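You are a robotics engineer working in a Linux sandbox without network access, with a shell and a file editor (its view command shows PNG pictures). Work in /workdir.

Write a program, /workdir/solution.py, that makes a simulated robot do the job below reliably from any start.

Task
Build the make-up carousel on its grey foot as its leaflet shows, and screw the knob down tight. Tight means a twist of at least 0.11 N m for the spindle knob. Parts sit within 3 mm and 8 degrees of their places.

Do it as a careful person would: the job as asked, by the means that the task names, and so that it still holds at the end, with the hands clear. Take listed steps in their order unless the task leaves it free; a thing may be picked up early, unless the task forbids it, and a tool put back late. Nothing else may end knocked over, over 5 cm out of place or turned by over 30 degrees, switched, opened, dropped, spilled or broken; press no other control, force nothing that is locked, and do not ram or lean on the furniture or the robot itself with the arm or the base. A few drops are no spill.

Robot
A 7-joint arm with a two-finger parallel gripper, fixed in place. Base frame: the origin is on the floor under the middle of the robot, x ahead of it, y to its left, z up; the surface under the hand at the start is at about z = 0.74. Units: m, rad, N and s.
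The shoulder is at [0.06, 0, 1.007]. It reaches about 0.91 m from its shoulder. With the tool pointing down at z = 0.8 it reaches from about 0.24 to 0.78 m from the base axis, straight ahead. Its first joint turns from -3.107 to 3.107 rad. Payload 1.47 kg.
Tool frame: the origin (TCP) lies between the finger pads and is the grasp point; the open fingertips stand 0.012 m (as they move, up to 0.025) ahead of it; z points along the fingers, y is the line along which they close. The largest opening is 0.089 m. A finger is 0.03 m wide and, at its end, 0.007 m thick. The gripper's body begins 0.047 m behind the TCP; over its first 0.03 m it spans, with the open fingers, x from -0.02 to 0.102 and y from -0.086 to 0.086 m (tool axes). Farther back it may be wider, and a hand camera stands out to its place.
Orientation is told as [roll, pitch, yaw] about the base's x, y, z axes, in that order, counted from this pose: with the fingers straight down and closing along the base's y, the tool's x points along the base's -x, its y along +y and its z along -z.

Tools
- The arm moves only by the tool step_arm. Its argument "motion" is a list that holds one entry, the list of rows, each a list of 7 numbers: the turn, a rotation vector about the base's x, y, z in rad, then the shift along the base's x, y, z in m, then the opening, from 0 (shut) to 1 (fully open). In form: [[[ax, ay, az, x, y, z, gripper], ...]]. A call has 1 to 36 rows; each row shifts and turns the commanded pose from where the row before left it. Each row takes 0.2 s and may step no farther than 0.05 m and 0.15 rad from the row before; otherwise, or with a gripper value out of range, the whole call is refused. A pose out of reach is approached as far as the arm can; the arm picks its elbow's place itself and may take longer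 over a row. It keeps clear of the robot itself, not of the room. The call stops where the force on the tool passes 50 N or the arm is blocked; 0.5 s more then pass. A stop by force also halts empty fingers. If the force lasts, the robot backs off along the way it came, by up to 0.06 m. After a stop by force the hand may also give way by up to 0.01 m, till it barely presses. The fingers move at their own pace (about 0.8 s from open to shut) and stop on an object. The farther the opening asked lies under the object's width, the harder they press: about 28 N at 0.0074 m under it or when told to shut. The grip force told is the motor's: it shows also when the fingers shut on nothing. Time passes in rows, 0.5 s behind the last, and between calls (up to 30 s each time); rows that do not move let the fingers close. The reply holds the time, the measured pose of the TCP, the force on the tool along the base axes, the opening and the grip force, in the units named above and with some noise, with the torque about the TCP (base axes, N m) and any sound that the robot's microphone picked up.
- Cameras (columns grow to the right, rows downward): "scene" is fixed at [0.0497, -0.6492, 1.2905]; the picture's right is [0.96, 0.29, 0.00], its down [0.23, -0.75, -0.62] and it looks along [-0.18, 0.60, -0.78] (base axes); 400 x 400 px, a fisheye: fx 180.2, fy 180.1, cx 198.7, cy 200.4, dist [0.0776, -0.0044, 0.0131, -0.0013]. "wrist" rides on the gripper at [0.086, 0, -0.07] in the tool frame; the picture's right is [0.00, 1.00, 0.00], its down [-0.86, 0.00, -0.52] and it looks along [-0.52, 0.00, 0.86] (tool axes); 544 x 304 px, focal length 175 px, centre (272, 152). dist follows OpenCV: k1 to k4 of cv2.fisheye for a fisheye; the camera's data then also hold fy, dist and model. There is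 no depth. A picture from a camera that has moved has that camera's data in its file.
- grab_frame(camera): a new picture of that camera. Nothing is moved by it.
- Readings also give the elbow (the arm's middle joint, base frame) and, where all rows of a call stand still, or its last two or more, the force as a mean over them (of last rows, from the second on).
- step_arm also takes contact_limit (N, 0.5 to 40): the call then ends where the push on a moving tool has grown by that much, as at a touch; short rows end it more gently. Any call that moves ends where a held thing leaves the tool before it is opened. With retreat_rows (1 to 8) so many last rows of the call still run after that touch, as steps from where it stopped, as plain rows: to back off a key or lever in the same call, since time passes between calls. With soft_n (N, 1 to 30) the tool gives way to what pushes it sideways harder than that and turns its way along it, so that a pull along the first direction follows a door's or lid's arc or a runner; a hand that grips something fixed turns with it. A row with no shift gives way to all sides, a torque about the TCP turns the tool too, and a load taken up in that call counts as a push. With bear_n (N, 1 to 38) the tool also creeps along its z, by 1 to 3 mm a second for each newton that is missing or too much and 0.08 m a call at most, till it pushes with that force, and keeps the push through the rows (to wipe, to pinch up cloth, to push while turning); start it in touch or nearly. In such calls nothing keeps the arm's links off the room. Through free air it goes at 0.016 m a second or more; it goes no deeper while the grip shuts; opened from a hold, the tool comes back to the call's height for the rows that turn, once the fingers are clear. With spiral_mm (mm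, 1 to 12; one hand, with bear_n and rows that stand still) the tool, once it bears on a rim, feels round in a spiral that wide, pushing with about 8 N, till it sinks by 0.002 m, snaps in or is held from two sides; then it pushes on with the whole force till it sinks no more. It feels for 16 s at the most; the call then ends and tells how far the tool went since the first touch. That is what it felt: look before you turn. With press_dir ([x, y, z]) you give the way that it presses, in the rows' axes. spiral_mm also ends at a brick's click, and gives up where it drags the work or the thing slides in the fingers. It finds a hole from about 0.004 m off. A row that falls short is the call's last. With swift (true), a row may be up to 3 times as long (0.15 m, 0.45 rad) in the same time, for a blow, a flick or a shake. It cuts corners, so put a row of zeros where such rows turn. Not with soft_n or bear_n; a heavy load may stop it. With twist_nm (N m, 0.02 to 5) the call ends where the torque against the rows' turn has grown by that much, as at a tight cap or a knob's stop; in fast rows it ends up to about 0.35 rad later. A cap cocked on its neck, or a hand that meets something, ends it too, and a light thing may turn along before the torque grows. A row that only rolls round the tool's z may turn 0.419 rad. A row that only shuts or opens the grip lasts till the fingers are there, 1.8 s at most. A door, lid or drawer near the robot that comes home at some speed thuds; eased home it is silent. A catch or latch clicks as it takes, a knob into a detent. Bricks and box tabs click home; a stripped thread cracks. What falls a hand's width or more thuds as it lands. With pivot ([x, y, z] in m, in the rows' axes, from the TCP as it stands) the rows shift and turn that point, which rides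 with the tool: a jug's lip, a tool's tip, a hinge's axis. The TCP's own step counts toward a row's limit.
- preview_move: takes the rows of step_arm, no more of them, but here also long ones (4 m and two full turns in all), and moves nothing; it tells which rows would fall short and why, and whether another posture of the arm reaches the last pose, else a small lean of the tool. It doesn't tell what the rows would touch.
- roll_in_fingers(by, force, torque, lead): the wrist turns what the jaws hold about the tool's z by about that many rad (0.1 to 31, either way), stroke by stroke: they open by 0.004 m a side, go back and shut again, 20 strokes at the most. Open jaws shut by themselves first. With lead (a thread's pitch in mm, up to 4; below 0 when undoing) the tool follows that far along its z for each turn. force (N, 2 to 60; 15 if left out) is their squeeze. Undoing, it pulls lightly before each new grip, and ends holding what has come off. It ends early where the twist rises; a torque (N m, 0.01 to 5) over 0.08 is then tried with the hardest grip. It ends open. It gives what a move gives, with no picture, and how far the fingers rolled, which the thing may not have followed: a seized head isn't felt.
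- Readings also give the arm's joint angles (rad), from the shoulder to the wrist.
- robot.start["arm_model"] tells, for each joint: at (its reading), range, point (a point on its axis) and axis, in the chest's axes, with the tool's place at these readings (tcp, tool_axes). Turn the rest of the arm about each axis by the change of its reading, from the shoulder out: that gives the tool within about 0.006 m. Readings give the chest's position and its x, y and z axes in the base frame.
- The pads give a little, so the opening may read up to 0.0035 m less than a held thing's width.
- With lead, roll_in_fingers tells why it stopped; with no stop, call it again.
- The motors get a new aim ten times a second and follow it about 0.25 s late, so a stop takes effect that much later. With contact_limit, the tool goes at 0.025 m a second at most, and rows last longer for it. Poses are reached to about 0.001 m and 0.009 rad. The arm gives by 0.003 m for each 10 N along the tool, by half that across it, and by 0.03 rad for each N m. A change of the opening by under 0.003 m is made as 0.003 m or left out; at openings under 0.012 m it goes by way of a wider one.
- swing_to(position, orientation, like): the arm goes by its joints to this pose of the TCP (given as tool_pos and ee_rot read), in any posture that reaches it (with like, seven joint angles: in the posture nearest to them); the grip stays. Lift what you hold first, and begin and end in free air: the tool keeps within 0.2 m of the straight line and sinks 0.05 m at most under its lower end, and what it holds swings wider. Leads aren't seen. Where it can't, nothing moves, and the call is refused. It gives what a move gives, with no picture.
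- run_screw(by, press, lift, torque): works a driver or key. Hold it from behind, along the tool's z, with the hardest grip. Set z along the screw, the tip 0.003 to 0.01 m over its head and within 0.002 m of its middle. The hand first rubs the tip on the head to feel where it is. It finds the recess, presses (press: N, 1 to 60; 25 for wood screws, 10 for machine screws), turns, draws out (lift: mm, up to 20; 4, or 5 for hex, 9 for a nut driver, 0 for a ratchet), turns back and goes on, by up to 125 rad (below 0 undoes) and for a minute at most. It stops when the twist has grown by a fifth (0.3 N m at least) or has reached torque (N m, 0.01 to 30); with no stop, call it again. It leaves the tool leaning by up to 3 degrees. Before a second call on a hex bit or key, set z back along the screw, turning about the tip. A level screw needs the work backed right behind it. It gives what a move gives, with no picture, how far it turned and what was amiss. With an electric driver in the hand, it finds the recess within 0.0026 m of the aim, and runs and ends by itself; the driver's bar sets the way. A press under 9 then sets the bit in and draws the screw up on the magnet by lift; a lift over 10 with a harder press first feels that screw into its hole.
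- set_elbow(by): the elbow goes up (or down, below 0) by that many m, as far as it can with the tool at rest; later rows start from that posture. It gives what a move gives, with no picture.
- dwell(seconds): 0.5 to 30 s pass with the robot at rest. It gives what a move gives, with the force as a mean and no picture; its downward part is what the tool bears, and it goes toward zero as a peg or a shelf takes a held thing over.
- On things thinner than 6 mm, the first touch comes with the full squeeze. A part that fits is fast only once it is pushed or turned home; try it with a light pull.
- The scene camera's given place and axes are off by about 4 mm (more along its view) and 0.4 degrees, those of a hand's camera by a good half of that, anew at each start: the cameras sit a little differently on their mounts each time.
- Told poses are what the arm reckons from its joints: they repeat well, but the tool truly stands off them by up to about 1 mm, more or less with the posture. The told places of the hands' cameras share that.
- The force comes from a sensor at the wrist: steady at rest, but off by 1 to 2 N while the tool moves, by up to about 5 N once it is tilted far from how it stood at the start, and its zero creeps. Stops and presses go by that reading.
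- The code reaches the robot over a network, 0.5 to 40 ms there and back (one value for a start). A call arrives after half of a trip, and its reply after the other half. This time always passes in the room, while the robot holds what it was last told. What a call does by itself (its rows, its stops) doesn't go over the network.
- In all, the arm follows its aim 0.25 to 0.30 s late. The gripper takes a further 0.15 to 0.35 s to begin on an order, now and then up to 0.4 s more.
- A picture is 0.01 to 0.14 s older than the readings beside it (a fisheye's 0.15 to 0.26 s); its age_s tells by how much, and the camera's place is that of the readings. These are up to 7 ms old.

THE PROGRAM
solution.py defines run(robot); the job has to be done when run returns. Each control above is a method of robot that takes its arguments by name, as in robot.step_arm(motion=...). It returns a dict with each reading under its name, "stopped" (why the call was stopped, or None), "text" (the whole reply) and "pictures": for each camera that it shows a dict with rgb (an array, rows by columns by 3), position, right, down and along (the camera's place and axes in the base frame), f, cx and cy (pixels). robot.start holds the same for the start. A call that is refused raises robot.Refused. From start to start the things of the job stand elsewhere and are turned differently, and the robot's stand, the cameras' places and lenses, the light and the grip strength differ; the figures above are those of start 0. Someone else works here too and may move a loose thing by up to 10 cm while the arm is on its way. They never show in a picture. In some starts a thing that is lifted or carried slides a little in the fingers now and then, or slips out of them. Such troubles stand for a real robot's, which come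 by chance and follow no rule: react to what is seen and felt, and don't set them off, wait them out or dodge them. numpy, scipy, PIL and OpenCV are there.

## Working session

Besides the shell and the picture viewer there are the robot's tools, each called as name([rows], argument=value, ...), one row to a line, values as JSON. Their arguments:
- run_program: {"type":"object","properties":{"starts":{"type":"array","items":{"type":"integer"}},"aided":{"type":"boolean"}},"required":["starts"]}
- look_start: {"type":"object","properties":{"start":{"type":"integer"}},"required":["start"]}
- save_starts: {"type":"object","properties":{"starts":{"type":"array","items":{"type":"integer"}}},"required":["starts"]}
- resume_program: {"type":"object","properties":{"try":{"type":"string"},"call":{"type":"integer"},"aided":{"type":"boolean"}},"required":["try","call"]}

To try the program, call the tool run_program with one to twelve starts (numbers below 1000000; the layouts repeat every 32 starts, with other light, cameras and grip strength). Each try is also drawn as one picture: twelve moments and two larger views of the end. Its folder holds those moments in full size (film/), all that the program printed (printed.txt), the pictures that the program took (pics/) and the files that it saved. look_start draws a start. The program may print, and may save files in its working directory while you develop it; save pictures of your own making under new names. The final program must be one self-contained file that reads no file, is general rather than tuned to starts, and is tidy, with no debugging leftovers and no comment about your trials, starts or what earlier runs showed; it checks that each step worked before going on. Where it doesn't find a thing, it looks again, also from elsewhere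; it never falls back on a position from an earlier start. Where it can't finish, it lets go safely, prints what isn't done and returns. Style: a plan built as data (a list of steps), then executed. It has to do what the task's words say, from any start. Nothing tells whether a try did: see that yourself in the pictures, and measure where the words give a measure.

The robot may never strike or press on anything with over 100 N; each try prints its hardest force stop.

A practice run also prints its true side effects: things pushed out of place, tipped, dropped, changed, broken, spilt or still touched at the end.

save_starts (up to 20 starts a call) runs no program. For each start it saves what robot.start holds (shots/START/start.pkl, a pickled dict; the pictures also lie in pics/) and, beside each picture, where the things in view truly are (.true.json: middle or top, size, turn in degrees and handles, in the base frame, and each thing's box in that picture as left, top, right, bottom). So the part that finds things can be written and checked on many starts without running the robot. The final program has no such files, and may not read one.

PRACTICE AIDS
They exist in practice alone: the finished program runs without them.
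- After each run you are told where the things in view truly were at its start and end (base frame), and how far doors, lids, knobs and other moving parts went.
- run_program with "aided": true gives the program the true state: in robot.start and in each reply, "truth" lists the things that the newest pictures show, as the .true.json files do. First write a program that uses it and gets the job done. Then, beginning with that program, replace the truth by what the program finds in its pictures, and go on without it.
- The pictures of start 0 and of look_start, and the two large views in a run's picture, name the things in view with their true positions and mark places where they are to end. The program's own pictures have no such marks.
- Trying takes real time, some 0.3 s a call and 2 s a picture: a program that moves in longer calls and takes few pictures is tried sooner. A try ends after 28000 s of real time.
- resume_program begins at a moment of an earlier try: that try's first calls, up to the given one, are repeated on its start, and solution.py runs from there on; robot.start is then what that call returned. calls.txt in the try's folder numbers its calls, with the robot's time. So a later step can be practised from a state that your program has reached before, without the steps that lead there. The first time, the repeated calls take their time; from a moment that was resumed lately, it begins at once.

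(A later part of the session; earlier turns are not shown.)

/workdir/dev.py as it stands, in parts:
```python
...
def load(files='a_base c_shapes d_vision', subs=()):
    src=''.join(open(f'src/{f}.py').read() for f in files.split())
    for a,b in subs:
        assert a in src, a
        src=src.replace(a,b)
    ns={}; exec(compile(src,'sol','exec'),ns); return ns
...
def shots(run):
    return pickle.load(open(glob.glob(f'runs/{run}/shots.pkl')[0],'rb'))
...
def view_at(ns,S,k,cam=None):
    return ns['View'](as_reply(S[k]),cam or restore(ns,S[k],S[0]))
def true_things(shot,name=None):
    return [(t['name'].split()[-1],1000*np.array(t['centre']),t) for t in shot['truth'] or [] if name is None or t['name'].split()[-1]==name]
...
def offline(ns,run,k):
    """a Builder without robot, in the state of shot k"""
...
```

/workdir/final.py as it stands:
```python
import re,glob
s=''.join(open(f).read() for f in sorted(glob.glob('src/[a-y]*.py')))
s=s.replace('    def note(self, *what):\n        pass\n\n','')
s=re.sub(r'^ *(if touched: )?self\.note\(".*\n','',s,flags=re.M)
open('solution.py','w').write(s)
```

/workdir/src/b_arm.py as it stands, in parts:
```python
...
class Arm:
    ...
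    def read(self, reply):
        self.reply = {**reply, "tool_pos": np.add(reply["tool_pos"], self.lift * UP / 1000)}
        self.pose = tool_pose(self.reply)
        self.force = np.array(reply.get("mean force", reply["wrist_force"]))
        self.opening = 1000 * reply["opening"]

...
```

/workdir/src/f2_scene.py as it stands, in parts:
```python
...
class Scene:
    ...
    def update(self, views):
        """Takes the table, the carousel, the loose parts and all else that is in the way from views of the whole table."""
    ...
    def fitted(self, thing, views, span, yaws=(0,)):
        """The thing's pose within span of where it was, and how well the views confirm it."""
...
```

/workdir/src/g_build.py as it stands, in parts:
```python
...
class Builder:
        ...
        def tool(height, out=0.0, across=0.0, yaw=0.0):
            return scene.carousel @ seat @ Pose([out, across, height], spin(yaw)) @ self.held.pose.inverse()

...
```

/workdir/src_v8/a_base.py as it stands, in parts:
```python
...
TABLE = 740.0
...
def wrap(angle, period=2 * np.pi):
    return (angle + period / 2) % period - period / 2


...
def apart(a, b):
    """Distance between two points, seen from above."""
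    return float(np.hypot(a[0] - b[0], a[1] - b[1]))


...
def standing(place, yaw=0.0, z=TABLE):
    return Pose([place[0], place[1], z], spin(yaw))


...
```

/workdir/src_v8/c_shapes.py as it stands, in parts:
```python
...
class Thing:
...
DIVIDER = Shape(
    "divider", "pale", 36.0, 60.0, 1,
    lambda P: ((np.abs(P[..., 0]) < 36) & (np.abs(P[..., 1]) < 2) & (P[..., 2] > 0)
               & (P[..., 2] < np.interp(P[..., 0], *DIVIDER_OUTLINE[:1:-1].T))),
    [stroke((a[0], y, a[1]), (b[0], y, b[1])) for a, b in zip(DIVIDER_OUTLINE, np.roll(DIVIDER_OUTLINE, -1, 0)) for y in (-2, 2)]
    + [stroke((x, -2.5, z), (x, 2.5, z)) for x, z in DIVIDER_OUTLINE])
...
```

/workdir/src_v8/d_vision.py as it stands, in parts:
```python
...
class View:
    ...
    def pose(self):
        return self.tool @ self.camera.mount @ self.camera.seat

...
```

```bash
cd /workdir && sed -n 331,680p src/g_build.py
```

```text
        self.note("set down", thing)
        if thing.pose.tilt > 0:
            self.give_up_on(thing, "is only half turned over")
        return thing

    def way_aside(self, thing):
        """The cost and the tool pose of a grasp that lets the part be stood on the open table, or at least be laid there."""
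        places = list(self.scene.free_places(thing.shape, thing.pose.p))[::3]
        cost, _, tool = self.best_grasp([thing], partial(resting_poses, places, True))
        if cost > AWKWARD and thing.pose.tilt > 0.3:
            other_cost, _, other_tool = self.best_grasp([thing], partial(resting_poses, places, False))
            if other_cost + 3 < cost:
                return other_cost, other_tool
        return cost, tool

    def set_aside(self, thing):
        """Takes a part, which may lie in any way, to the open table; where it is hemmed in, a neighbour goes first."""
        cost, tool = self.way_aside(thing)
        if cost > AWKWARD + 5:
            for other in sorted(self.scene.loose, key=lambda other: apart(other.middle, thing.middle)):
                if other is not thing and other.shape not in PLATES and apart(other.middle, thing.middle) < 55 + thing.shape.radius:
                    other_cost, other_tool = self.way_aside(other)
                    if other_cost < cost - 3:
                        self.take(other, other_tool)
                        self.set_down()
                        self.give_up_on(thing, "may have shifted")
            if tool is None:
                self.draw_out(thing)
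        self.take(thing, tool)
        return self.set_down()

    def draw_out(self, thing):
        """Drags a part that cannot be gripped toward the open table, under the shut fingertips."""
        arm, room, shift = self.arm, self.scene.room(thing), self.scene.way_out(thing)
        top = np.r_[thing.middle[:2], thing.heights[1]]
        options = [(sum(room.cost(pose, hand_points(0.0), TABLE + 200) for pose in (tool, tool.shifted(shift))) + 5 * share + 4 * (np.pi - tool.tilt), tool)
                   for share in (0, 0.6) for tool in fingertips_on(top + share * min(thing.shape.radius, 15) * unit(shift))]
        cost, tool = min(options, key=lambda option: option[0])
        self.note("draw", cost, shift)
        if cost < np.inf:
            arm.jaws = 0.0
            self.scene.bad_poses.append(tool)
            self.travel(tool.raised(20))
            arm.feel(tool.raised(-10), 3.0)
            arm.follow(line(arm.aim, arm.aim.shifted(shift), 2.0), bear_n=4.0)
            arm.aim = arm.pose
            arm.go_straight(arm.aim.raised(30), 10.0)

    def make_room(self, step):
        """Moves the parts away that the finished carousel would hem in."""
        scene = self.scene
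        finished = [Thing(later.shape, scene.carousel @ later.seat) for later in PLAN if later.shape in (DISH, DECK)]
        if self.held:
            self.set_down()
        for thing in list(scene.loose):
            if thing.shape in (COLUMN, COLLAR, KNOB, CUP) and apart(thing.pose.p, scene.carousel.p) < 190:
                if self.best_grasp([thing], more=finished)[0] > 3.4 and self.best_grasp([thing])[0] < np.inf:
                    self.set_aside(thing)

    # -------- putting a part in

    def seats(self, step):
        return [self.scene.carousel @ step.seat @ Pose(step.drop * UP, spin(yaw)) for yaw in same_shape_turns(step.shape)]

    def fetch(self, step):
        """Takes a part in a way that also suits its seat; where there is none, it is first stood elsewhere."""
        scene = self.scene
        for thing in list(scene.loose):
            askew, raised = thing.pose.tilt > 0.02, thing.pose.p[2] > TABLE + RACK_FLOOR + 2
            if (askew or raised) and apart(thing.middle, scene.carousel.p) < 115 + thing.shape.radius:
                self.set_aside(thing)
        things = [thing for thing in scene.loose if thing.shape is step.shape]
        if not things:
            raise Trouble(f"no {step.shape.name} is to be seen")
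        styles, seats = STRAIGHT[:1] if step.shape is KNOB else STYLES, self.seats(step)
        upright = [thing for thing in things if thing.pose.tilt <= 0.02]
        _, thing, tool = self.best_grasp(upright, lambda held: seats, styles)
        if tool is None:
            thing = self.set_aside(self.best_grasp(upright)[1] or self.best_grasp(things)[1] or things[0])
            tool = self.best_grasp([thing], lambda held: seats, styles)[2]
        self.take(thing, tool)

    def bring_round(self, step):
        """Gives the carousel a quarter turn, by the part that has the step's seat, where that seat is too far away."""
        arm, scene = self.arm, self.scene
        seat, axis = scene.carousel(step.seat.p), scene.carousel.p
        if step.shape not in (DIVIDER, CUP) or apart(seat, SHOULDER) < max(UPRIGHT_REACH, apart(axis, SHOULDER) + 15):
            return
        handle = next(thing for thing in scene.placed() if thing.shape is (COLUMN if step.shape is DIVIDER else DECK))
        room, grip, angle = scene.room(handle), GRIPS[handle.shape], np.copysign(np.pi / 2, np.cross(axis - SHOULDER, seat - axis)[2])
        tools = [tool.raised(4) for tool in grasps(handle, 0.0)]
        tools = [tool for tool in tools if all(Posture(self.about_spindle(share * angle, tool).raised(30)).allowed(0) for share in np.linspace(0, 1, 7))]
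        if tools:
            tool = min(tools, key=lambda tool: room.grasp_cost(tool, grip))
            arm.jaws = grip.width + grip.play
            self.travel(tool.raised(30))
            if not arm.feel(tool, 5.0, 3.0):
                raise Trouble(f"something is in the way of the fingers at the {handle.shape.name}")
            arm.set_jaws(grip.width - grip.squeeze)
            arm.go([self.about_spindle(share * angle, arm.aim) for share in np.linspace(0, 1, 25)])
            scene.carousel = self.about_spindle(angle, scene.carousel)
            self.open_and_rise(grip)
            self.note("turned round", angle)

    def insert(self, step):
        """Carries the held part over its seat and lowers it in; gives the seat in the carousel's axes and whether it went all the way."""
        arm, scene, shape = self.arm, self.scene, step.shape
        costs = scene.room().seat_costs(self.held, self.seats(step))
        self.note("seat cost", costs.min())
        if costs.min() == np.inf:
            raise Trouble(f"the {shape.name} cannot be put in as it is held")
        seat = step.seat @ Pose(R=spin(same_shape_turns(shape)[costs.argmin()]))

        def tool(height, out=0.0, across=0.0, yaw=0.0):
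            return scene.carousel @ seat @ Pose([out, across, height], spin(yaw)) @ self.held.pose.inverse()

        high, hover = CARRY_HEIGHT + 15 - seat.p[2], max(step.entry, step.drop) + (26 if shape is DIVIDER else 18)
        scene.bad_poses.append(tool(step.drop))
        self.travel(tool(high).shifted(tool(high).R[:, 1] * np.sign(self.held.pose.p[1]) * 1.3 * GRIPS[shape].rim))
        view = self.look()
        self.check_hold(view)
        self.measure_carousel(view)
        arm.go_straight(tool(high))
        for out, across, yaw in step.tries:
            def way(height):
                return tool(height, out + step.out * (height > 25), across, yaw)

            arm.go_straight(way(hover), 30.0)
            self.check_hold(self.look())
            arm.go_straight(way(hover))
            left = self.lower(way, step)
            self.note("lowered", left)
            if left < step.drop + step.doubt:
                scene.bad_poses.pop()
                return seat, left < step.drop + 2.5
            if shape is DIVIDER and left > step.entry + 7:  # it shows only its edge, so the early touch tells that it has slid
                self.held = self.held.carried_by(arm.pose.inverse() @ arm.pose.raised(step.entry - left))
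            arm.follow(line(arm.aim, way(hover), 8.0))
            self.check_opening()
            if step.meets_rim(left):  # that may have tipped it in the fingers
                self.set_down()
                break
        raise Trouble(f"the {shape.name} does not go in")

    def lower(self, way, step):
        """Lowers the part, giving way sideways where it rubs; tells how far it then is above its seat."""
        arm, rested, given = self.arm, self.arm.force, np.zeros(3)
        levels = [level for level in (step.entry - 7, step.entry - 22, 26, 24) if step.drop + 10 < level < step.entry]
        for level in sorted(levels, reverse=True) + [step.drop - 1.0 * (step.drop == 0)]:
            for catch in range(step.shoves):
                reached = arm.feel(way(level).shifted(given), step.push * (1 + 0.35 * catch), 2.0 if level < 12 or level > step.entry - 23 else 4.0)
                arm.rest()
                left, push = arm.pose.p[2] - way(0).p[2], arm.force - rested
                self.note("  level", level, reached, left, push, arm.reply["torque"])
                self.check_opening()
                if np.hypot(*push[:2]) > 1.0:
                    given += np.clip(0.18 * push, -1, 1) * [1, 1, 0]
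                if reached or left < step.drop + 0.8:
                    break
                if left > step.entry - 2.5 or step.meets_rim(left) or catch == step.shoves - 1 or (catch == 2 and left < step.drop + step.doubt):
                    return left
        return left

    def put_in(self, step):
        scene, home = self.scene, False
        if step.shape is COLUMN and not scene.has(COLUMN):  # grooves that point askew to the arm can all be reached
            scene.turn_carousel_to(azimuth(scene.carousel.p) + np.pi / 4)
        if not scene.in_seat(step):
            if self.held and (self.held.shape is not step.shape or scene.room().seat_costs(self.held, self.seats(step)).min() == np.inf):
                self.set_down()
            if not self.held:
                self.bring_round(step)
                self.fetch(step)
            seat, home = self.insert(step)
            if step.shape is KNOB:
                self.start_thread()
            self.let_go()
            scene.built.append(Thing(step.shape, seat))
        self.inspect(step, home)

    def inspect(self, step, home):
        """Checks that the part sits in its seat, from all sides where there is doubt; if not, it counts as lost."""
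        scene, part = self.scene, self.scene.in_seat(step)
        placed = part.carried_by(scene.carousel)
        above = placed.pose.at_height(TABLE + 180).p if step.shape is BALL and apart(placed.middle, SHOULDER) < UPRIGHT_REACH else scene.carousel(200 * UP)
        self.arm.jaws = 70.0
        self.travel(Pose(above, hand_axes(heading_and_lean(self.arm.aim.R)[0])))
        view = self.look()
        self.measure_carousel(view)
        if home and scene.seated(part, [view]):
            return
        if not scene.seated(part, self.look_round(placed.middle, 130, 0.7)):
            scene.built.remove(part)
            scene.lost = placed
            raise Trouble(f"the {step.shape.name} is not in its seat")

    # -------- the knob

    def about_spindle(self, angle, pose):
        axis = Pose(self.scene.carousel.p)
        return axis @ Pose(R=spin(angle)) @ axis.inverse() @ pose

    def down_the_thread(self, angle):
        return self.about_spindle(-angle, self.arm.aim).raised(-angle * THREAD_PITCH / (2 * np.pi))

    def start_thread(self):
        self.arm.follow([self.down_the_thread(0.1 * k) for k in range(1, 9)], twist_nm=0.08)

    def screw_down(self, step):
        """Runs the knob down its thread, then tightens it while bearing on it, so that the foot does not turn along."""
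        arm, knob, grip = self.arm, self.scene.in_seat(step), GRIPS[KNOB]
        arm.jaws = grip.width + 12
        hold = next(grasps(knob.carried_by(self.scene.carousel), 0.0)).p
        tool = Pose(hold, hand_axes(azimuth(hold) + np.pi))
        self.travel(tool.raised(25))
        arm.go_straight(tool.raised(25))
        if not arm.feel(tool, 5.0):
            raise Trouble("something is in the way of the fingers at the knob")
        for _ in range(6):
            arm.read(self.robot.roll_in_fingers(by=12.0, force=15.0, torque=0.06, lead=THREAD_PITCH))
            arm.aim, arm.jaws = arm.pose, arm.opening
            self.note("rolled", arm.reply["stopped"], arm.reply["fingers rolled"], arm.pose.p, arm.twist)
            knob.pose = knob.pose.at_height(max(step.seat.p[2], knob.pose.p[2] - arm.reply["fingers rolled"] * THREAD_PITCH / (2 * np.pi)))
            if arm.reply["stopped"]:
                break
        arm.go_straight(Pose(arm.aim.p, tool.R))
        slack = arm.reply["torque"][2]
        arm.set_jaws(grip.width - grip.squeeze)
        self.note("gripped knob", arm.opening, arm.force, arm.reply["torque"])
        twists = [0.0]
        for _ in range(16):
            arm.follow([self.down_the_thread(0.01 * min(k, 5)) for k in range(1, 9)], bear_n=14.0)
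            arm.aim = arm.pose
            twists.append(arm.reply["torque"][2] - slack)
            self.note("turned", arm.reply["stopped"], arm.twist, arm.force, arm.reply["torque"], arm.pose.p)
            if twists[-1] > 0.24 or min(twists[-2:]) > 0.155:
                break
        else:
            raise Trouble("the knob does not get tight")
        print(f"the knob is tight at {twists[-1]:.2f} N m")
        self.open_and_rise(grip)
        knob.pose = step.seat
        self.inspect(step, True)

    # -------- when a step fails

    def recover(self, failures):
        """Gets clear of the work and looks at everything anew."""
        arm, scene = self.arm, self.scene
        arm.aim = arm.pose
        if self.held and not self.holds():
            self.note("LOST", self.held, arm.pose, self.look())
            scene.lost, self.held = self.held.carried_by(arm.pose), None
        if not self.held:
            arm.set_jaws(min(FULL_OPENING, max(arm.jaws, arm.opening + 10)))
        arm.follow(line(arm.aim, arm.aim.raised(40), 8.0))
        if self.held and failures % 2 == 0:
            self.set_down()
        if self.held:
            views = []
            for angle in (np.pi, 1.4 * np.pi):
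                self.travel(Pose(scene.carousel.p + 290 * UP, hand_axes(azimuth(scene.carousel.p) + angle)))
                views.append(self.look())
            scene.find_carousel(views)
        elif scene.ground is not None:
            self.seek_lost()
            views = self.survey()
            self.seek_lost()
            for shape in filter(scene.missing, KIT):
                self.seek(shape, views, scene.carousel.p, 700)

    def carry_out(self, step):
        self.note("STEP", step.title)
        for failures in range(ATTEMPTS):
            try:
                if failures:
                    self.recover(failures)
                step.action(self, step)
                return True
            except (Trouble, self.robot.Refused) as trouble:
                self.note("TROUBLE", trouble)
                reason = trouble
        print(f"gave up, as {reason}")
        return False

    def retire(self):
        """Puts down what the hand still holds and takes the hand well away from the work."""
        arm = self.arm
        arm.aim = arm.pose
        with suppress(Trouble, self.robot.Refused):
            if self.held and self.holds():
                self.set_down()
        with suppress(Trouble, self.robot.Refused):
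            if self.held and self.holds():
                arm.feel(arm.aim.at_height(TABLE), 3.0, 4.0)
                self.let_go()
        with suppress(self.robot.Refused):
            arm.follow(line(arm.aim, arm.aim.at_height(max(arm.aim.p[2], SURVEY_HEIGHT))))


class Step(NamedTuple):
    title: str
    action: Callable
    shape: Shape = None
    seat: Pose = None  # the part's place in the carousel's axes
    entry: float = 0.0  # how far above its seat the part first meets something
    push: float = 6.0  # the force at which lowering stops, N
    shoves: int = 6  # how often it is pushed on, a little harder each time
    doubt: float = 2.5  # a part that stands firm no higher than this above its seat is let go and looked at
    drop: float = 0.0  # how far above its seat it is let go
    out: float = 0.0  # how far outward it is held while it enters
    tries: tuple = ((0, 0, 0), (0, 0, 0), (1.6, 0, 0), (-1.6, 0, 0), (0, 1.6, 0), (0, -1.6, 0))  # shifts and turns to try, in this order

    def meets_rim(self, level):
        """Whether the part is a divider that may stand on the dish's rim at this height above its seat."""
        return self.shape is DIVIDER and self.doubt <= level < 23


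SIDEWAYS = tuple((0, across, 0) for across in (0, 0.8, -0.8, 0, 1.6, -1.6, 2.4, -2.4))
ROUND_ABOUT = tuple((*(min(k, 1 + k / 6) * 0.6 * toward(2.4 * k)[:2]), 0.08 * (k % 3 - 1) * (k > 0)) for k in range(12))
PLAN = [
    Step("find the foot", Builder.find_foot),
    Step("find the parts", Builder.take_stock),
    Step("make room round the foot", Builder.make_room),
    *[Step(f"ball {k + 1} into its seat", Builder.put_in, BALL, seat, push=4, doubt=6, drop=11.5) for k, seat in enumerate(round_the_axis(SEAT_CIRCLE, 12, range(0, 360, 60)))],
    Step("dish over the spindle", Builder.put_in, DISH, Pose(28 * UP), entry=116, push=8, doubt=12),
    Step("column over the spindle", Builder.put_in, COLUMN, Pose(32 * UP), entry=112, push=7, doubt=16),
    *[Step(f"divider {k + 1} into its groove", Builder.put_in, DIVIDER, seat, entry=85.4, push=5, doubt=16, out=1.3, tries=SIDEWAYS)
      for k, seat in enumerate(round_the_axis(45.7, 32, (0, 270, 90, 180)))],
    Step("deck onto the column", Builder.put_in, DECK, Pose(117 * UP), entry=27, push=5),
    Step("collar over the spindle", Builder.put_in, COLLAR, Pose(123 * UP), entry=21, push=4, shoves=2, doubt=5, tries=ROUND_ABOUT),
    Step("knob onto the spindle", Builder.put_in, KNOB, Pose(141.3 * UP), entry=3, push=5, doubt=2),
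    Step("screw the knob down tight", Builder.screw_down, KNOB, Pose(134 * UP)),
    *[Step(f"cup {k + 1} into its hole", Builder.put_in, CUP, seat, entry=20, push=2.5, shoves=2, doubt=2, drop=7, tries=ROUND_ABOUT)
      for k, seat in enumerate(round_the_axis(HOLE_CIRCLE, 101.5, range(45, 360, 90)))],
]


def run(robot):
    builder, steps = Builder(robot), list(PLAN)
    while steps and builder.carry_out(steps[0]):
        steps.pop(0)
    builder.retire()
    for step in steps:
        print("not done:", step.title)
```

```bash
cd /workdir && cp -r src src_v9 && python final.py && python -c "import solution" && grep -n "note" solution.py; python -m pyflakes solution.py 2>&1 | head; wc -l solution.py; cat summ.py | head -60; cat dl.sh
```

```text
python3.13: No module named pyflakes
2033 solution.py
import sys,glob,re
for f in sorted(glob.glob(f'runs/{sys.argv[1]}*/log.txt'),key=lambda f:int(f.split('start')[1].split('/')[0])):
    L=open(f).read().splitlines(); print('==',f[5:-8]); step=''; low=[]
    for l in L:
        if ' STEP ' in l: step=' '.join(l.split('STEP')[1].split()[:2]); low=[]
        if ' lowered ' in l:
            low.append(l.split()[-1])
            if len(low)>1: print('  ',step,'| retry',low[-2:])
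        if "SEATED" in l or ' stray ' in l or ' set down ' in l or "SOUND" in l or 'TROUBLE' in l or 'LOST' in l or 'LIES' in l or (' surveyed ' in l and 'missing {} moved []' not in l) or l.startswith(('<run','Type','Value','Index','Attr','Key','Name')): print('  ',step,'|',re.sub(r' r\[.*?\]','',l)[:170])
    print('   last:',step,L[-2][:20],L[-1])
#!/bin/bash
for f in runs/$1*/log.txt; do echo "== $f"; grep -E "STEP |stray|set down|TROUBLE|touched|Error| SEATED|^cpu" $f | grep -v "forced drop" | sed -e 's/ r\[[^]]*\]//' -e 's/^\[[0-9]* \(#[0-9]*\) c[0-9]*\]/\1/' -e 's/ || .*//' -e '/set down/s/ | err.*//' -e 's/  */ /g' -e 's/\(stray .*\] [01]\.[0-9]*\) \[[^]]*\]/\1/' | awk '{ if ($2=="STEP" && $3!="dropped" && $3!="FAILED") {p=$0} else { if (p) print p; p=""; print } }' | cut -c1-${2:-120}; done
```

run_program(starts=[400,401,402,403])

```text
start 400: the program ran to its end; ended at 1398 s after 798 calls; force stops 0; side effects: none; picture: runs/051_start400/film.png
truly, at the start (base frame, m): carousel foot middle [0.41, -0.177, 0.812], turned -90.0 degrees; turntable dish middle [0.335, 0.035, 0.752], turned -87.0 degrees; grooved column middle [0.353, -0.506, 0.785], turned -153.0 degrees; dish divider middle [0.538, -0.349, 0.775], turned -177.0 degrees; dish divider middle [0.54, -0.389, 0.775], turned -177.0 degrees; dish divider middle [0.542, -0.429, 0.775], turned -177.0 degrees; dish divider middle [0.545, -0.469, 0.775], turned -177.0 degrees; cup deck middle [0.524, 0.02, 0.748], turned -83.0 degrees; brush cup middle [0.524, -0.108, 0.762], turned 109.0 degrees; brush cup middle [0.438, -0.586, 0.762], turned 88.0 degrees; brush cup middle [0.394, -0.35, 0.762], turned -80.0 degrees; brush cup middle [0.399, -0.424, 0.762], turned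 -55.0 degrees; bearing ball middle [0.52, -0.172, 0.748], turned -22.0 degrees; bearing ball middle [0.532, -0.287, 0.748], turned -103.0 degrees; spindle collar middle [0.317, -0.296, 0.745], turned -115.0 degrees; spindle knob middle [0.458, -0.287, 0.753], turned 61.0 degrees
truly, at the end (base frame, m): turntable dish middle [0.41, -0.177, 0.78], turned -112.0 degrees; dish divider middle [0.455, -0.166, 0.802], turned 15.0 degrees; dish divider middle [0.422, -0.222, 0.802], turned -75.0 degrees; dish divider middle [0.366, -0.19, 0.802], turned -165.0 degrees; cup deck middle [0.409, -0.178, 0.865], turned -74.0 degrees; brush cup middle [0.448, -0.199, 0.864], turned 6.0 degrees; brush cup middle [0.388, -0.216, 0.864], turned 31.0 degrees; brush cup middle [0.43, -0.139, 0.864], turned 25.0 degrees; brush cup middle [0.371, -0.157, 0.864], turned -38.0 degrees; spindle collar middle [0.41, -0.178, 0.868], turned -124.0 degrees; spindle knob middle [0.41, -0.178, 0.888], turned 100.0 degrees; ball block middle [0.26, -0.37, 0.746], turned -90.0 degrees; divider block middle [0.541, -0.407, 0.748], turned -85.0 degrees; carousel leaflet middle [0.754, -0.134, 0.873], turned -80.0 degrees
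the knob is tight at 0.18 N m

start 401: the program ran to its end; ended at 1411 s after 795 calls; force stops 0; side effects: none; picture: runs/051_start401/film.png
truly, at the start (base frame, m): carousel foot middle [0.118, 0.47, 0.812], turned -14.0 degrees; turntable dish middle [-0.083, 0.371, 0.752], turned -10.0 degrees; grooved column middle [0.25, 0.447, 0.785], turned 3.0 degrees; dish divider middle [0.281, 0.589, 0.775], turned -89.0 degrees; dish divider middle [0.321, 0.59, 0.775], turned -89.0 degrees; dish divider middle [0.361, 0.59, 0.775], turned -89.0 degrees; dish divider middle [0.401, 0.591, 0.775], turned -89.0 degrees; cup deck middle [-0.077, 0.572, 0.748], turned -5.0 degrees; brush cup middle [0.48, 0.549, 0.762], turned 169.0 degrees; brush cup middle [0.182, 0.604, 0.762], turned -38.0 degrees; brush cup middle [0.392, 0.378, 0.762], turned 65.0 degrees; brush cup middle [0.431, 0.467, 0.762], turned -103.0 degrees; bearing ball middle [0.339, 0.379, 0.748], turned -102.0 degrees; bearing ball middle [0.331, 0.459, 0.748], turned 9.0 degrees; bearing ball middle [0.266, 0.376, 0.748], turned 80.0 degrees; bearing ball middle [0.488, 0.283, 0.748], turned -57.0 degrees
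truly, at the end (base frame, m): turntable dish middle [0.118, 0.471, 0.78], turned -71.0 degrees; dish divider middle [0.085, 0.504, 0.802], turned 135.0 degrees; dish divider middle [0.15, 0.504, 0.802], turned 46.0 degrees; cup deck middle [0.118, 0.471, 0.865], turned -45.0 degrees; brush cup middle [0.118, 0.514, 0.864], turned -163.0 degrees; brush cup middle [0.161, 0.471, 0.864], turned 38.0 degrees; brush cup middle [0.073, 0.471, 0.864], turned 28.0 degrees; brush cup middle [0.117, 0.427, 0.864], turned -56.0 degrees; spindle collar middle [0.117, 0.471, 0.868], turned 139.0 degrees; spindle knob middle [0.118, 0.471, 0.888], turned -130.0 degrees; carousel leaflet middle [0.176, 0.778, 0.873], turned -5.0 degrees; divider block middle [0.34, 0.59, 0.748], turned 1.0 degrees; ball block middle [0.32, 0.31, 0.746], turned 0.0 degrees
the knob is tight at 0.19 N m

start 402: the program ran to its end; ended at 1211 s after 667 calls; force stops 0; side effects: none; picture: runs/051_start402/film.png
truly, at the start (base frame, m): carousel foot middle [0.257, 0.461, 0.812], turned -4.0 degrees; turntable dish middle [0.025, 0.383, 0.752], turned -6.0 degrees; grooved column middle [0.397, 0.44, 0.785], turned 86.0 degrees; dish divider middle [0.392, 0.575, 0.775], turned -93.0 degrees; dish divider middle [0.432, 0.573, 0.775], turned -93.0 degrees; dish divider middle [0.472, 0.571, 0.775], turned -93.0 degrees; dish divider middle [0.512, 0.569, 0.775], turned -93.0 degrees; cup deck middle [0.027, 0.572, 0.748], turned 1.0 degrees; brush cup middle [0.531, 0.429, 0.762], turned 118.0 degrees; brush cup middle [0.223, 0.284, 0.762], turned 63.0 degrees; brush cup middle [0.647, 0.337, 0.762], turned 60.0 degrees; brush cup middle [0.469, 0.436, 0.762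], turned 97.0 degrees; bearing ball middle [0.174, 0.343, 0.748], turned 50.0 degrees; spindle collar middle [0.237, 0.345, 0.745], turned -18.0 degrees; spindle knob middle [0.302, 0.62, 0.753], turned 90.0 degrees; carousel leaflet middle [0.298, 0.782, 0.873], turned -5.0 degrees
truly, at the end (base frame, m): turntable dish middle [0.257, 0.461, 0.78], turned -39.0 degrees; dish divider middle [0.245, 0.505, 0.802], turned 106.0 degrees; dish divider middle [0.301, 0.474, 0.802], turned 16.0 degrees; cup deck middle [0.257, 0.461, 0.865], turned 15.0 degrees; brush cup middle [0.235, 0.423, 0.864], turned -175.0 degrees; brush cup middle [0.219, 0.483, 0.864], turned 169.0 degrees; brush cup middle [0.278, 0.499, 0.864], turned 92.0 degrees; brush cup middle [0.295, 0.44, 0.864], turned 37.0 degrees; spindle collar middle [0.257, 0.461, 0.868], turned -62.0 degrees; spindle knob middle [0.257, 0.462, 0.888], turned -145.0 degrees; divider block middle [0.452, 0.572, 0.748], turned -3.0 degrees; ball block middle [0.42, 0.31, 0.746], turned 0.0 degrees; carousel leaflet middle [0.298, 0.782, 0.873], turned -5.0 degrees
the knob is tight at 0.16 N m

start 403: the program ran to its end; ended at 1220 s after 679 calls; force stops 0; side effects: none; picture: runs/051_start403/film.png
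truly, at the start (base frame, m): carousel foot middle [0.4, -0.194, 0.812], turned 3.0 degrees; turntable dish middle [0.328, 0.02, 0.752], turned -90.0 degrees; grooved column middle [0.562, -0.214, 0.785], turned 165.0 degrees; dish divider middle [0.522, -0.327, 0.775], turned -176.0 degrees; dish divider middle [0.524, -0.367, 0.775], turned -176.0 degrees; dish divider middle [0.527, -0.407, 0.775], turned -176.0 degrees; dish divider middle [0.53, -0.447, 0.775], turned -176.0 degrees; cup deck middle [0.524, 0.019, 0.748], turned -59.0 degrees; brush cup middle [0.456, -0.551, 0.762], turned -180.0 degrees; brush cup middle [0.273, -0.206, 0.762], turned 5.0 degrees; brush cup middle [0.413, -0.37, 0.762], turned 109.0 degrees; brush cup middle [0.347, -0.471, 0.762], turned 30.0 degrees; bearing ball middle [0.499, -0.255, 0.748], turned -90.0 degrees; bearing ball middle [0.439, -0.457, 0.748], turned 153.0 degrees; bearing ball middle [0.353, -0.408, 0.748], turned 166.0 degrees; spindle collar middle [0.363, -0.304, 0.745], turned -40.0 degrees
truly, at the end (base frame, m): turntable dish middle [0.4, -0.194, 0.78], turned -120.0 degrees; dish divider middle [0.443, -0.177, 0.802], turned 22.0 degrees; dish divider middle [0.417, -0.236, 0.802], turned -68.0 degrees; dish divider middle [0.358, -0.212, 0.802], turned -158.0 degrees; cup deck middle [0.4, -0.195, 0.865], turned -68.0 degrees; brush cup middle [0.383, -0.235, 0.864], turned 173.0 degrees; brush cup middle [0.441, -0.212, 0.864], turned 149.0 degrees; brush cup middle [0.359, -0.178, 0.864], turned 144.0 degrees; brush cup middle [0.418, -0.154, 0.864], turned -22.0 degrees; spindle collar middle [0.4, -0.194, 0.868], turned 12.0 degrees; spindle knob middle [0.4, -0.195, 0.888], turned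 76.0 degrees; ball block middle [0.26, -0.37, 0.746], turned -90.0 degrees; divider block middle [0.526, -0.387, 0.748], turned -86.0 degrees; carousel leaflet middle [0.744, -0.163, 0.873], turned -90.0 degrees
the knob is tight at 0.16 N m
```

```bash
cd /workdir && ls runs | tail -5 && cat dev.py && cat ed.py && cat show.py && cat exp/drop5.py exp/resume.py
```

```text
050_start361
051_start400
051_start401
051_start402
051_start403
import pickle, glob, json, numpy as np, cv2
def surveys():
    out={}
    for f in sorted(glob.glob('runs/007_start[237]/survey.pkl')+glob.glob('runs/008_*/survey.pkl')):
        out[int(f.split('start')[1].split('/')[0])]=pickle.load(open(f,'rb'))
    return out
def truth(s,S):
    T={}
    L=[t for x in S for t in x['truth']]
    for c in ['wrist','scene']: L+=json.load(open(f'shots/{s}/pics/000_{c}.true.json'))['things']
    for t in L: T[(t['name'].split()[-1],tuple(t['centre']))]=t
    by={}
    for (n,c),t in T.items(): by.setdefault(n,[]).append(np.r_[np.array(c)*1000,np.radians(t['yaw'])])
    return by
def sheet(ims,cols,name,scale=1):
    ims=list(ims)
    while len(ims)%cols: ims.append(ims[0]*0)
    im=np.vstack([np.hstack(ims[i:i+cols]) for i in range(0,len(ims),cols)])
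    if scale!=1: im=cv2.resize(im,None,fx=scale,fy=scale,interpolation=cv2.INTER_AREA if scale<1 else cv2.INTER_CUBIC)
    cv2.imwrite(name,im)
def load(files='a_base c_shapes d_vision', subs=()):
    src=''.join(open(f'src/{f}.py').read() for f in files.split())
    for a,b in subs:
        assert a in src, a
        src=src.replace(a,b)
    ns={}; exec(compile(src,'sol','exec'),ns); return ns
def as_reply(x): return dict(x['reply'],pictures=dict(wrist=x['pic']))
def views_of(ns,S):
    cam=ns['Camera'](as_reply(S[0]))
    for x in S[:8]: cam.learn_wood(x['pic']['rgb'])
    return cam,[ns['View'](as_reply(x),cam) for x in S]
def overlay(ns,view,bodies,size=440,label='',others=(),pad=14):
    T=ns['traces']([view],[ns['Thing'](s,p) for s,p in bodies],others); U=[view.project(t.points)[0] for t in T]
    col=np.concatenate([t.sides.sum(0) for t in T]) if T else [0,0]
    u=np.vstack(U) if U else np.array([[200,100.],[340,240]])
    lo=u.min(0);hi=u.max(0);c=(lo+hi)/2;k=(size-20)/((hi-lo).max()+pad)
    M=np.array([[k,0,size/2-k*c[0]],[0,k,size/2-k*c[1]]]); im=cv2.warpAffine(view.rgb[...,::-1],M,(size,size),flags=cv2.INTER_CUBIC)
    for x,q in zip((u-c)*k+size/2,col): cv2.circle(im,tuple(np.round(x*8).astype(int)),9,[(0,0,0),(0,0,255),(255,0,0)][q],-1,cv2.LINE_AA,3)
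    cv2.putText(im,label,(5,15),0,.5,(0,0,255)); return im

def shots(run):
    return pickle.load(open(glob.glob(f'runs/{run}/shots.pkl')[0],'rb'))
def restore(ns,shot,first):
    """camera and view for a saved shot"""
    cam=ns['Camera'](as_reply(first))
    st=shot['state']
    if st: cam.seat=ns['Pose'](*st['seat']); cam.wood=st['wood']
    return cam
def view_at(ns,S,k,cam=None):
    return ns['View'](as_reply(S[k]),cam or restore(ns,S[k],S[0]))
def true_things(shot,name=None):
    return [(t['name'].split()[-1],1000*np.array(t['centre']),t) for t in shot['truth'] or [] if name is None or t['name'].split()[-1]==name]
def true_bodies(ns,shot):
    """upright true things as (shape,pose)"""
    out=[]; SH={ns[n].name:ns[n] for n in 'FOOT BALL DISH COLUMN DIVIDER DECK COLLAR KNOB CUP'.split()}
    for n,c,t in true_things(shot):
        if n in SH and (t['tilt']<3 or n=='ball'):
            s=SH[n]; z=c[2]-s.height/2
            if abs(z-740)<1.2: z=740
            out.append((s,ns['standing'](c,np.radians(t['yaw'])*(s.order>0),z)))
    return out
def splat(ns,v,bodies):
    depth=np.full(v.rgb.shape[:2],1e4,np.float32); lab=np.full(depth.shape,-1)
    for i,(s,p) in enumerate(bodies):
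        u,d=v.project(p(s.cloud)); u=np.round(u).astype(int); ok=(u[:,0]>=0)&(u[:,0]<544)&(u[:,1]>=0)&(u[:,1]<304)&(d>20)
        if not ok.any(): continue
        D=np.full(depth.shape,1e4,np.float32); np.minimum.at(D,(u[ok,1],u[ok,0]),d[ok])
        k=int(2*175/np.median(d[ok])*1.3)+2; D=cv2.morphologyEx(D,cv2.MORPH_OPEN,np.ones((k|1,k|1),np.uint8))
        lab[D<depth]=i; depth=np.minimum(depth,D)
    return lab

def survey_sets(ns):
    """yields (name, views, truth dict name->list of xyz yaw)"""
    for s,S in surveys().items():
        cam,V=views_of(ns,S[:8]); ns['fit'](V,[],reaches=(7,6,5,4,3,2,1.5),camera_slack=(3,3,3,1e-6,1e-6,1e-6)) if V[0].opening>85 else None
        yield f'old{s}',V,truth(s,S)
    for f in sorted(glob.glob('runs/02[148]*/shots.pkl')+glob.glob('runs/0[3-9]*/shots.pkl')):
        S=pickle.load(open(f,'rb'))['shots']; ks=[k for k,x in enumerate(S) if 'survey' in x['tag']][:11]
        if len(ks)<11 or not S[ks[0]]['truth'] or f[5:8] in ('020',): continue
        cam=restore(ns,S[-1],S[0]); cam.seat=ns['Pose'](); V=[ns['View'](as_reply(S[k]),cam) for k in ks]
        ns['fit'](V,[],reaches=(7,6,5,4,3,2,1.5),camera_slack=(3,3,3,1e-6,1e-6,1e-6))
        T={}
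        for k in ks:
            for n,c,t in true_things(S[k]): T[(n,tuple(np.round(c/4)))]=np.r_[c,np.radians(t['yaw'])]
        by={}
        for (n,_),x in T.items(): by.setdefault(n,[]).append(x)
        del S
        yield f[5:-10],V,by

def saved_surveys(ns,only=None):
    for name,V,C,T in pickle.load(open('data/surveys.pkl','rb')):
        if only and name not in only: continue
        cam=object.__new__(ns['Camera']); cam.mount,cam.seat,cam.wood=ns['Pose'](*C['mount']),ns['Pose'](*C['seat']),C['wood']; out=[]
        for x in V:
            tool=ns['Pose'](*x['tool']); c=tool@cam.mount
            pic=dict(rgb=x['rgb'],f=x['focal'],cx=x['centre'][0]+.5,cy=x['centre'][1]+.5,position=c.p/1000,right=c.R[:,0],down=c.R[:,1],along=c.R[:,2])
            out.append(ns['View'](dict(pictures=dict(wrist=pic),opening=x['opening']/1000,tool_pos=tool.p/1000,ee_rot=[0,0,0]),cam))
        yield name,out,T

class Fake:
    class Refused(Exception): pass
def offline(ns,run,k):
    """a Builder without robot, in the state of shot k"""
    D=shots(run); S=D['shots']; st=S[k]['state']; g=ns
    b=object.__new__(g['Builder']); b.scene=s=g['Scene'](); b.camera=restore(ns,S[k],S[0])
    names={x.name:x for x in [*g['KIT'],g['FOOT']]}; T=lambda x:g['Thing'](names[x[0]],g['Pose'](*x[1]))
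    s.carousel,s.built,s.loose,b.held=g['Pose'](*st['carousel']),[T(x) for x in st['built']],[T(x) for x in st['loose']],st['held'] and T(st['held'])
    _,ground,table,corner=[m for m in D['maps'] if m[0]<=k+1][-1]
    s.grid=g['Grid'](corner+720,720,2.0); s.ground,s.table=ground.astype(np.float32),table.astype(np.float32); s.fixtures=np.min([m[1] for m in D["maps"] if m[0]<=k+1],0).astype(np.float32)
    return b,S
ALL='a_base b_arm c_shapes d_vision e1_scene e2_locate f1_grasp f2_scene g_build'
def sub(f,old,new,count=1):
    p=f'src/{f}.py'; s=open(p).read()
    assert s.count(old)>=1,(f,old); assert count!=1 or s.count(old)==1,(f,old,s.count(old))
    open(p,'w').write(s.replace(old,new))
def between(f,a,b,new):
    p=f'src/{f}.py'; s=open(p).read(); i=s.index(a); j=s.index(b,i+len(a)) if b else len(s)
    open(p,'w').write(s[:i]+new+s[j:])
import dev,sys,numpy as np,cv2
S=dev.shots(sys.argv[1])['shots']; ks=[int(k) for k in sys.argv[2:]]; ims=[]
for k in ks:
    im=S[k]['pic']['rgb'][...,::-1].copy(); cv2.putText(im,str(k),(3,14),0,.5,(0,0,255)); ims.append(im)
dev.sheet(ims,min(3,len(ims)) if len(ims)!=4 else 2,'v/a.png',1 if len(ims)>4 else 1.4)
def _run(robot):
    b = Builder(robot); s, arm = b.scene, b.arm
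    rng = np.random.default_rng(int(1e4 * abs(robot.start["tool_pos"][1] + robot.start["tool_pos"][0])) + SEED)
    follow, left = arm.follow, [None]
    def dropping(poses, **options):
        if left[0] is None or not b.held or options or np.linalg.norm(poses[-1].p - arm.aim.p) < 1: return follow(poses, **options)
        n, left[0] = left[0], left[0] - len(poses)
        if left[0] > 0: return follow(poses)
        left[0] = None; poses = (poses + poses[-1:] * 3)[:n + 3]; rows = arm.rows(poses)
        for row in rows[0][n:]: row[-1] = min(1, (grip_of(b.held).width + 12) / FULL_OPENING)
        robot.step_arm(motion=rows); arm.aim = poses[-1]; arm.rest(); arm.aim = arm.pose
        b.note("STEP", "  dropped at", arm.pose.p.round(), "from axis", round(apart(arm.pose.p, s.carousel.p)))
        arm.reply["stopped"] = "forced drop"
        return False
    arm.follow = dropping
    for step in PLAN:
        b.note("STEP", step.title)
        left[0] = int(rng.uniform(3, 30)) if step.action is Builder.put_in and rng.random() < CHANCE[step.shape] else None
        if not b.carry_out(step):
            b.note("STEP", "  FAILED"); print("not done:", step.title)
            if step.shape not in (BALL, DIVIDER, CUP, COLLAR): break
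            KIT[step.shape] -= s.missing(step.shape); s.lost = None
    b.overview(380, azimuth(s.carousel.p))
SEED = 7
ATTEMPTS = 6
CHANCE = {BALL: 0.3, DISH: 0.4, COLUMN: 0.6, DIVIDER: 0.7, DECK: 0.4, COLLAR: 0.6, KNOB: 0.6, CUP: 0.5}

def revive(robot, run, shot):
    D = pickle.load(open(f"/workdir/runs/{run}/shots.pkl", "rb")); st = D["shots"][shot]["state"]
    b = Builder(robot); names = {**NAMES, "foot": FOOT}; s = b.scene
    T = lambda x: Thing(names[x[0]], Pose(*x[1]))
    s.carousel, s.built, s.loose, b.held = Pose(*st["carousel"]), [T(x) for x in st["built"]], [T(x) for x in st["loose"]], st["held"] and T(st["held"])
    b.camera.seat, b.camera.wood = Pose(*st["seat"]), st["wood"]
    _, ground, table, corner = [m for m in D["maps"] if m[0] <= shot + 1][-1]
    s.grid = Grid(corner + 720, 720, 2.0); s.ground, s.table, b.surveys = ground.astype(np.float32), table.astype(np.float32), 1
    b.arm.jaws = st["jaws"]; s.fixtures = np.min([m[1] for m in D["maps"] if m[0] <= shot + 1], 0).astype(np.float32)
    return b
def tr(b, name, near):
    T = [t for t in b.arm.reply.get("truth") or b.truth or [] if t['name'].split()[-1] == name]
    return min(T, key=lambda t: np.linalg.norm(1000 * np.array(t['centre']) - near), default=None)
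```

View /workdir/runs/051_start400/film.png

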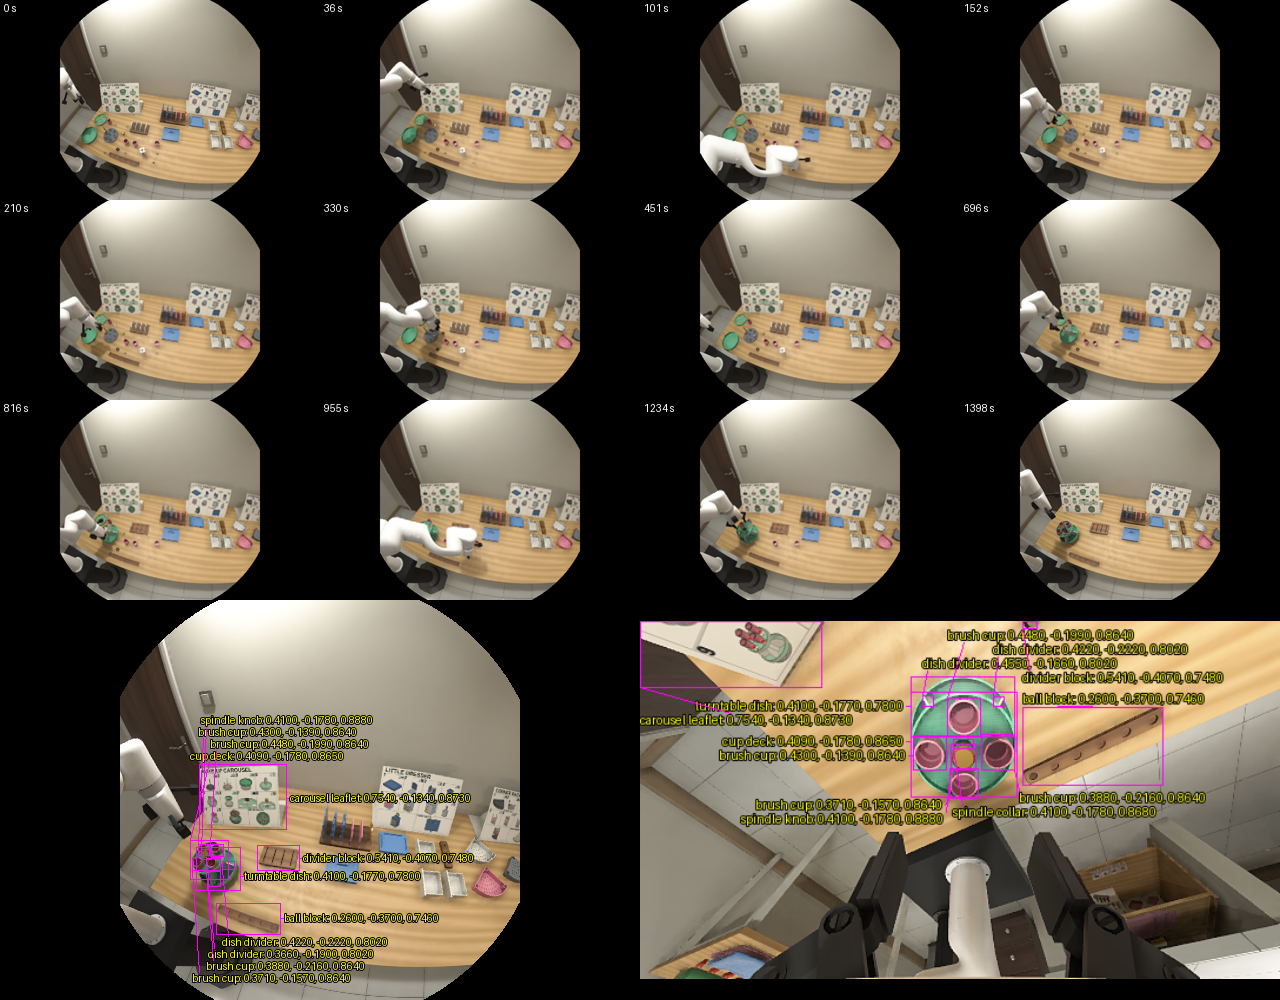

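```bash
cd /workdir
cat > t63.py <<'E'
import dev,sys,glob,numpy as np,pickle,time
ns=dev.load(dev.ALL); globals().update({k:v for k,v in ns.items() if not k.startswith('__')})
for f in sorted(glob.glob(f'runs/{sys.argv[1]}/shots.pkl')):
    run=f[5:-10]; D=dev.shots(run); S=D['shots']; dev.shots_=dev.shots; 
    L=open(f'runs/{run}/log.txt').read().splitlines()
    ks=[int(l.split('#')[1].split()[0]) for l in L if ' sight divider' in l]
    old=dev.shots; dev.shots=lambda r:D
    for k0,k in zip(ks,ks[1:]):
        if k!=k0+1: continue
        b,_=dev.offline(ns,run,k); s=b.scene
        V=[dev.view_at(ns,S,j,b.camera) for j in (k0,k)]
        th=min([t for t in s.loose if t.shape is DIVIDER],key=lambda t:apart(t.middle,V[1].tool.p))
        if th.pose.tilt>0: continue
        T=[x for j in (k0,k) for x in dev.true_things(S[j],'divider')]
        if not T: continue
        n,c,t=min(T,key=lambda x:apart(x[1],th.middle))
        s.loose.remove(th); out=[]; t0=time.time()
        for flip in (0,np.pi):
            for z in (0,5,17):
                p,sup=s.fitted(Thing(DIVIDER,standing(th.pose.p,th.pose.yaw+flip,TABLE+z)),V,11 if not flip else 28,(0,))
                out.append(f'{sup:.2f}')
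        print(run[4:],k,'my z',round(th.pose.p[2]-740),'true z',round(c[2]-770),'dyaw',round(np.degrees(wrap(th.pose.yaw-np.radians(t['yaw'])))),'tilt',t['tilt'],'d',round(apart(c,th.middle)),out,f'{time.time()-t0:.1f}')
    dev.shots=old
E
python t63.py '050_start359' ; python t63.py '048_start34[345]'
```

```text
start359 139 my z 5 true z 5 dyaw 2 tilt 0 d 7 ['0.20', '0.30', '0.18', '0.16', '0.18', '0.15'] 0.6
start359 169 my z 5 true z 5 dyaw 1 tilt 0 d 0 ['0.26', '0.32', '0.25', '0.16', '0.17', '0.17'] 0.5
start359 175 my z 5 true z 5 dyaw 1 tilt 0 d 1 ['0.19', '0.31', '0.24', '0.17', '0.19', '0.21'] 0.4
start343 77 my z 5 true z 5 dyaw 0 tilt 0 d 1 ['0.36', '0.57', '0.36', '0.28', '0.32', '0.33'] 0.4
start344 62 my z 5 true z 5 dyaw 1 tilt 0 d 1 ['0.32', '0.42', '0.29', '0.23', '0.25', '0.26'] 0.5
start344 80 my z 5 true z 5 dyaw 0 tilt 0 d 1 ['0.28', '0.32', '0.27', '0.21', '0.20', '0.21'] 0.4
```

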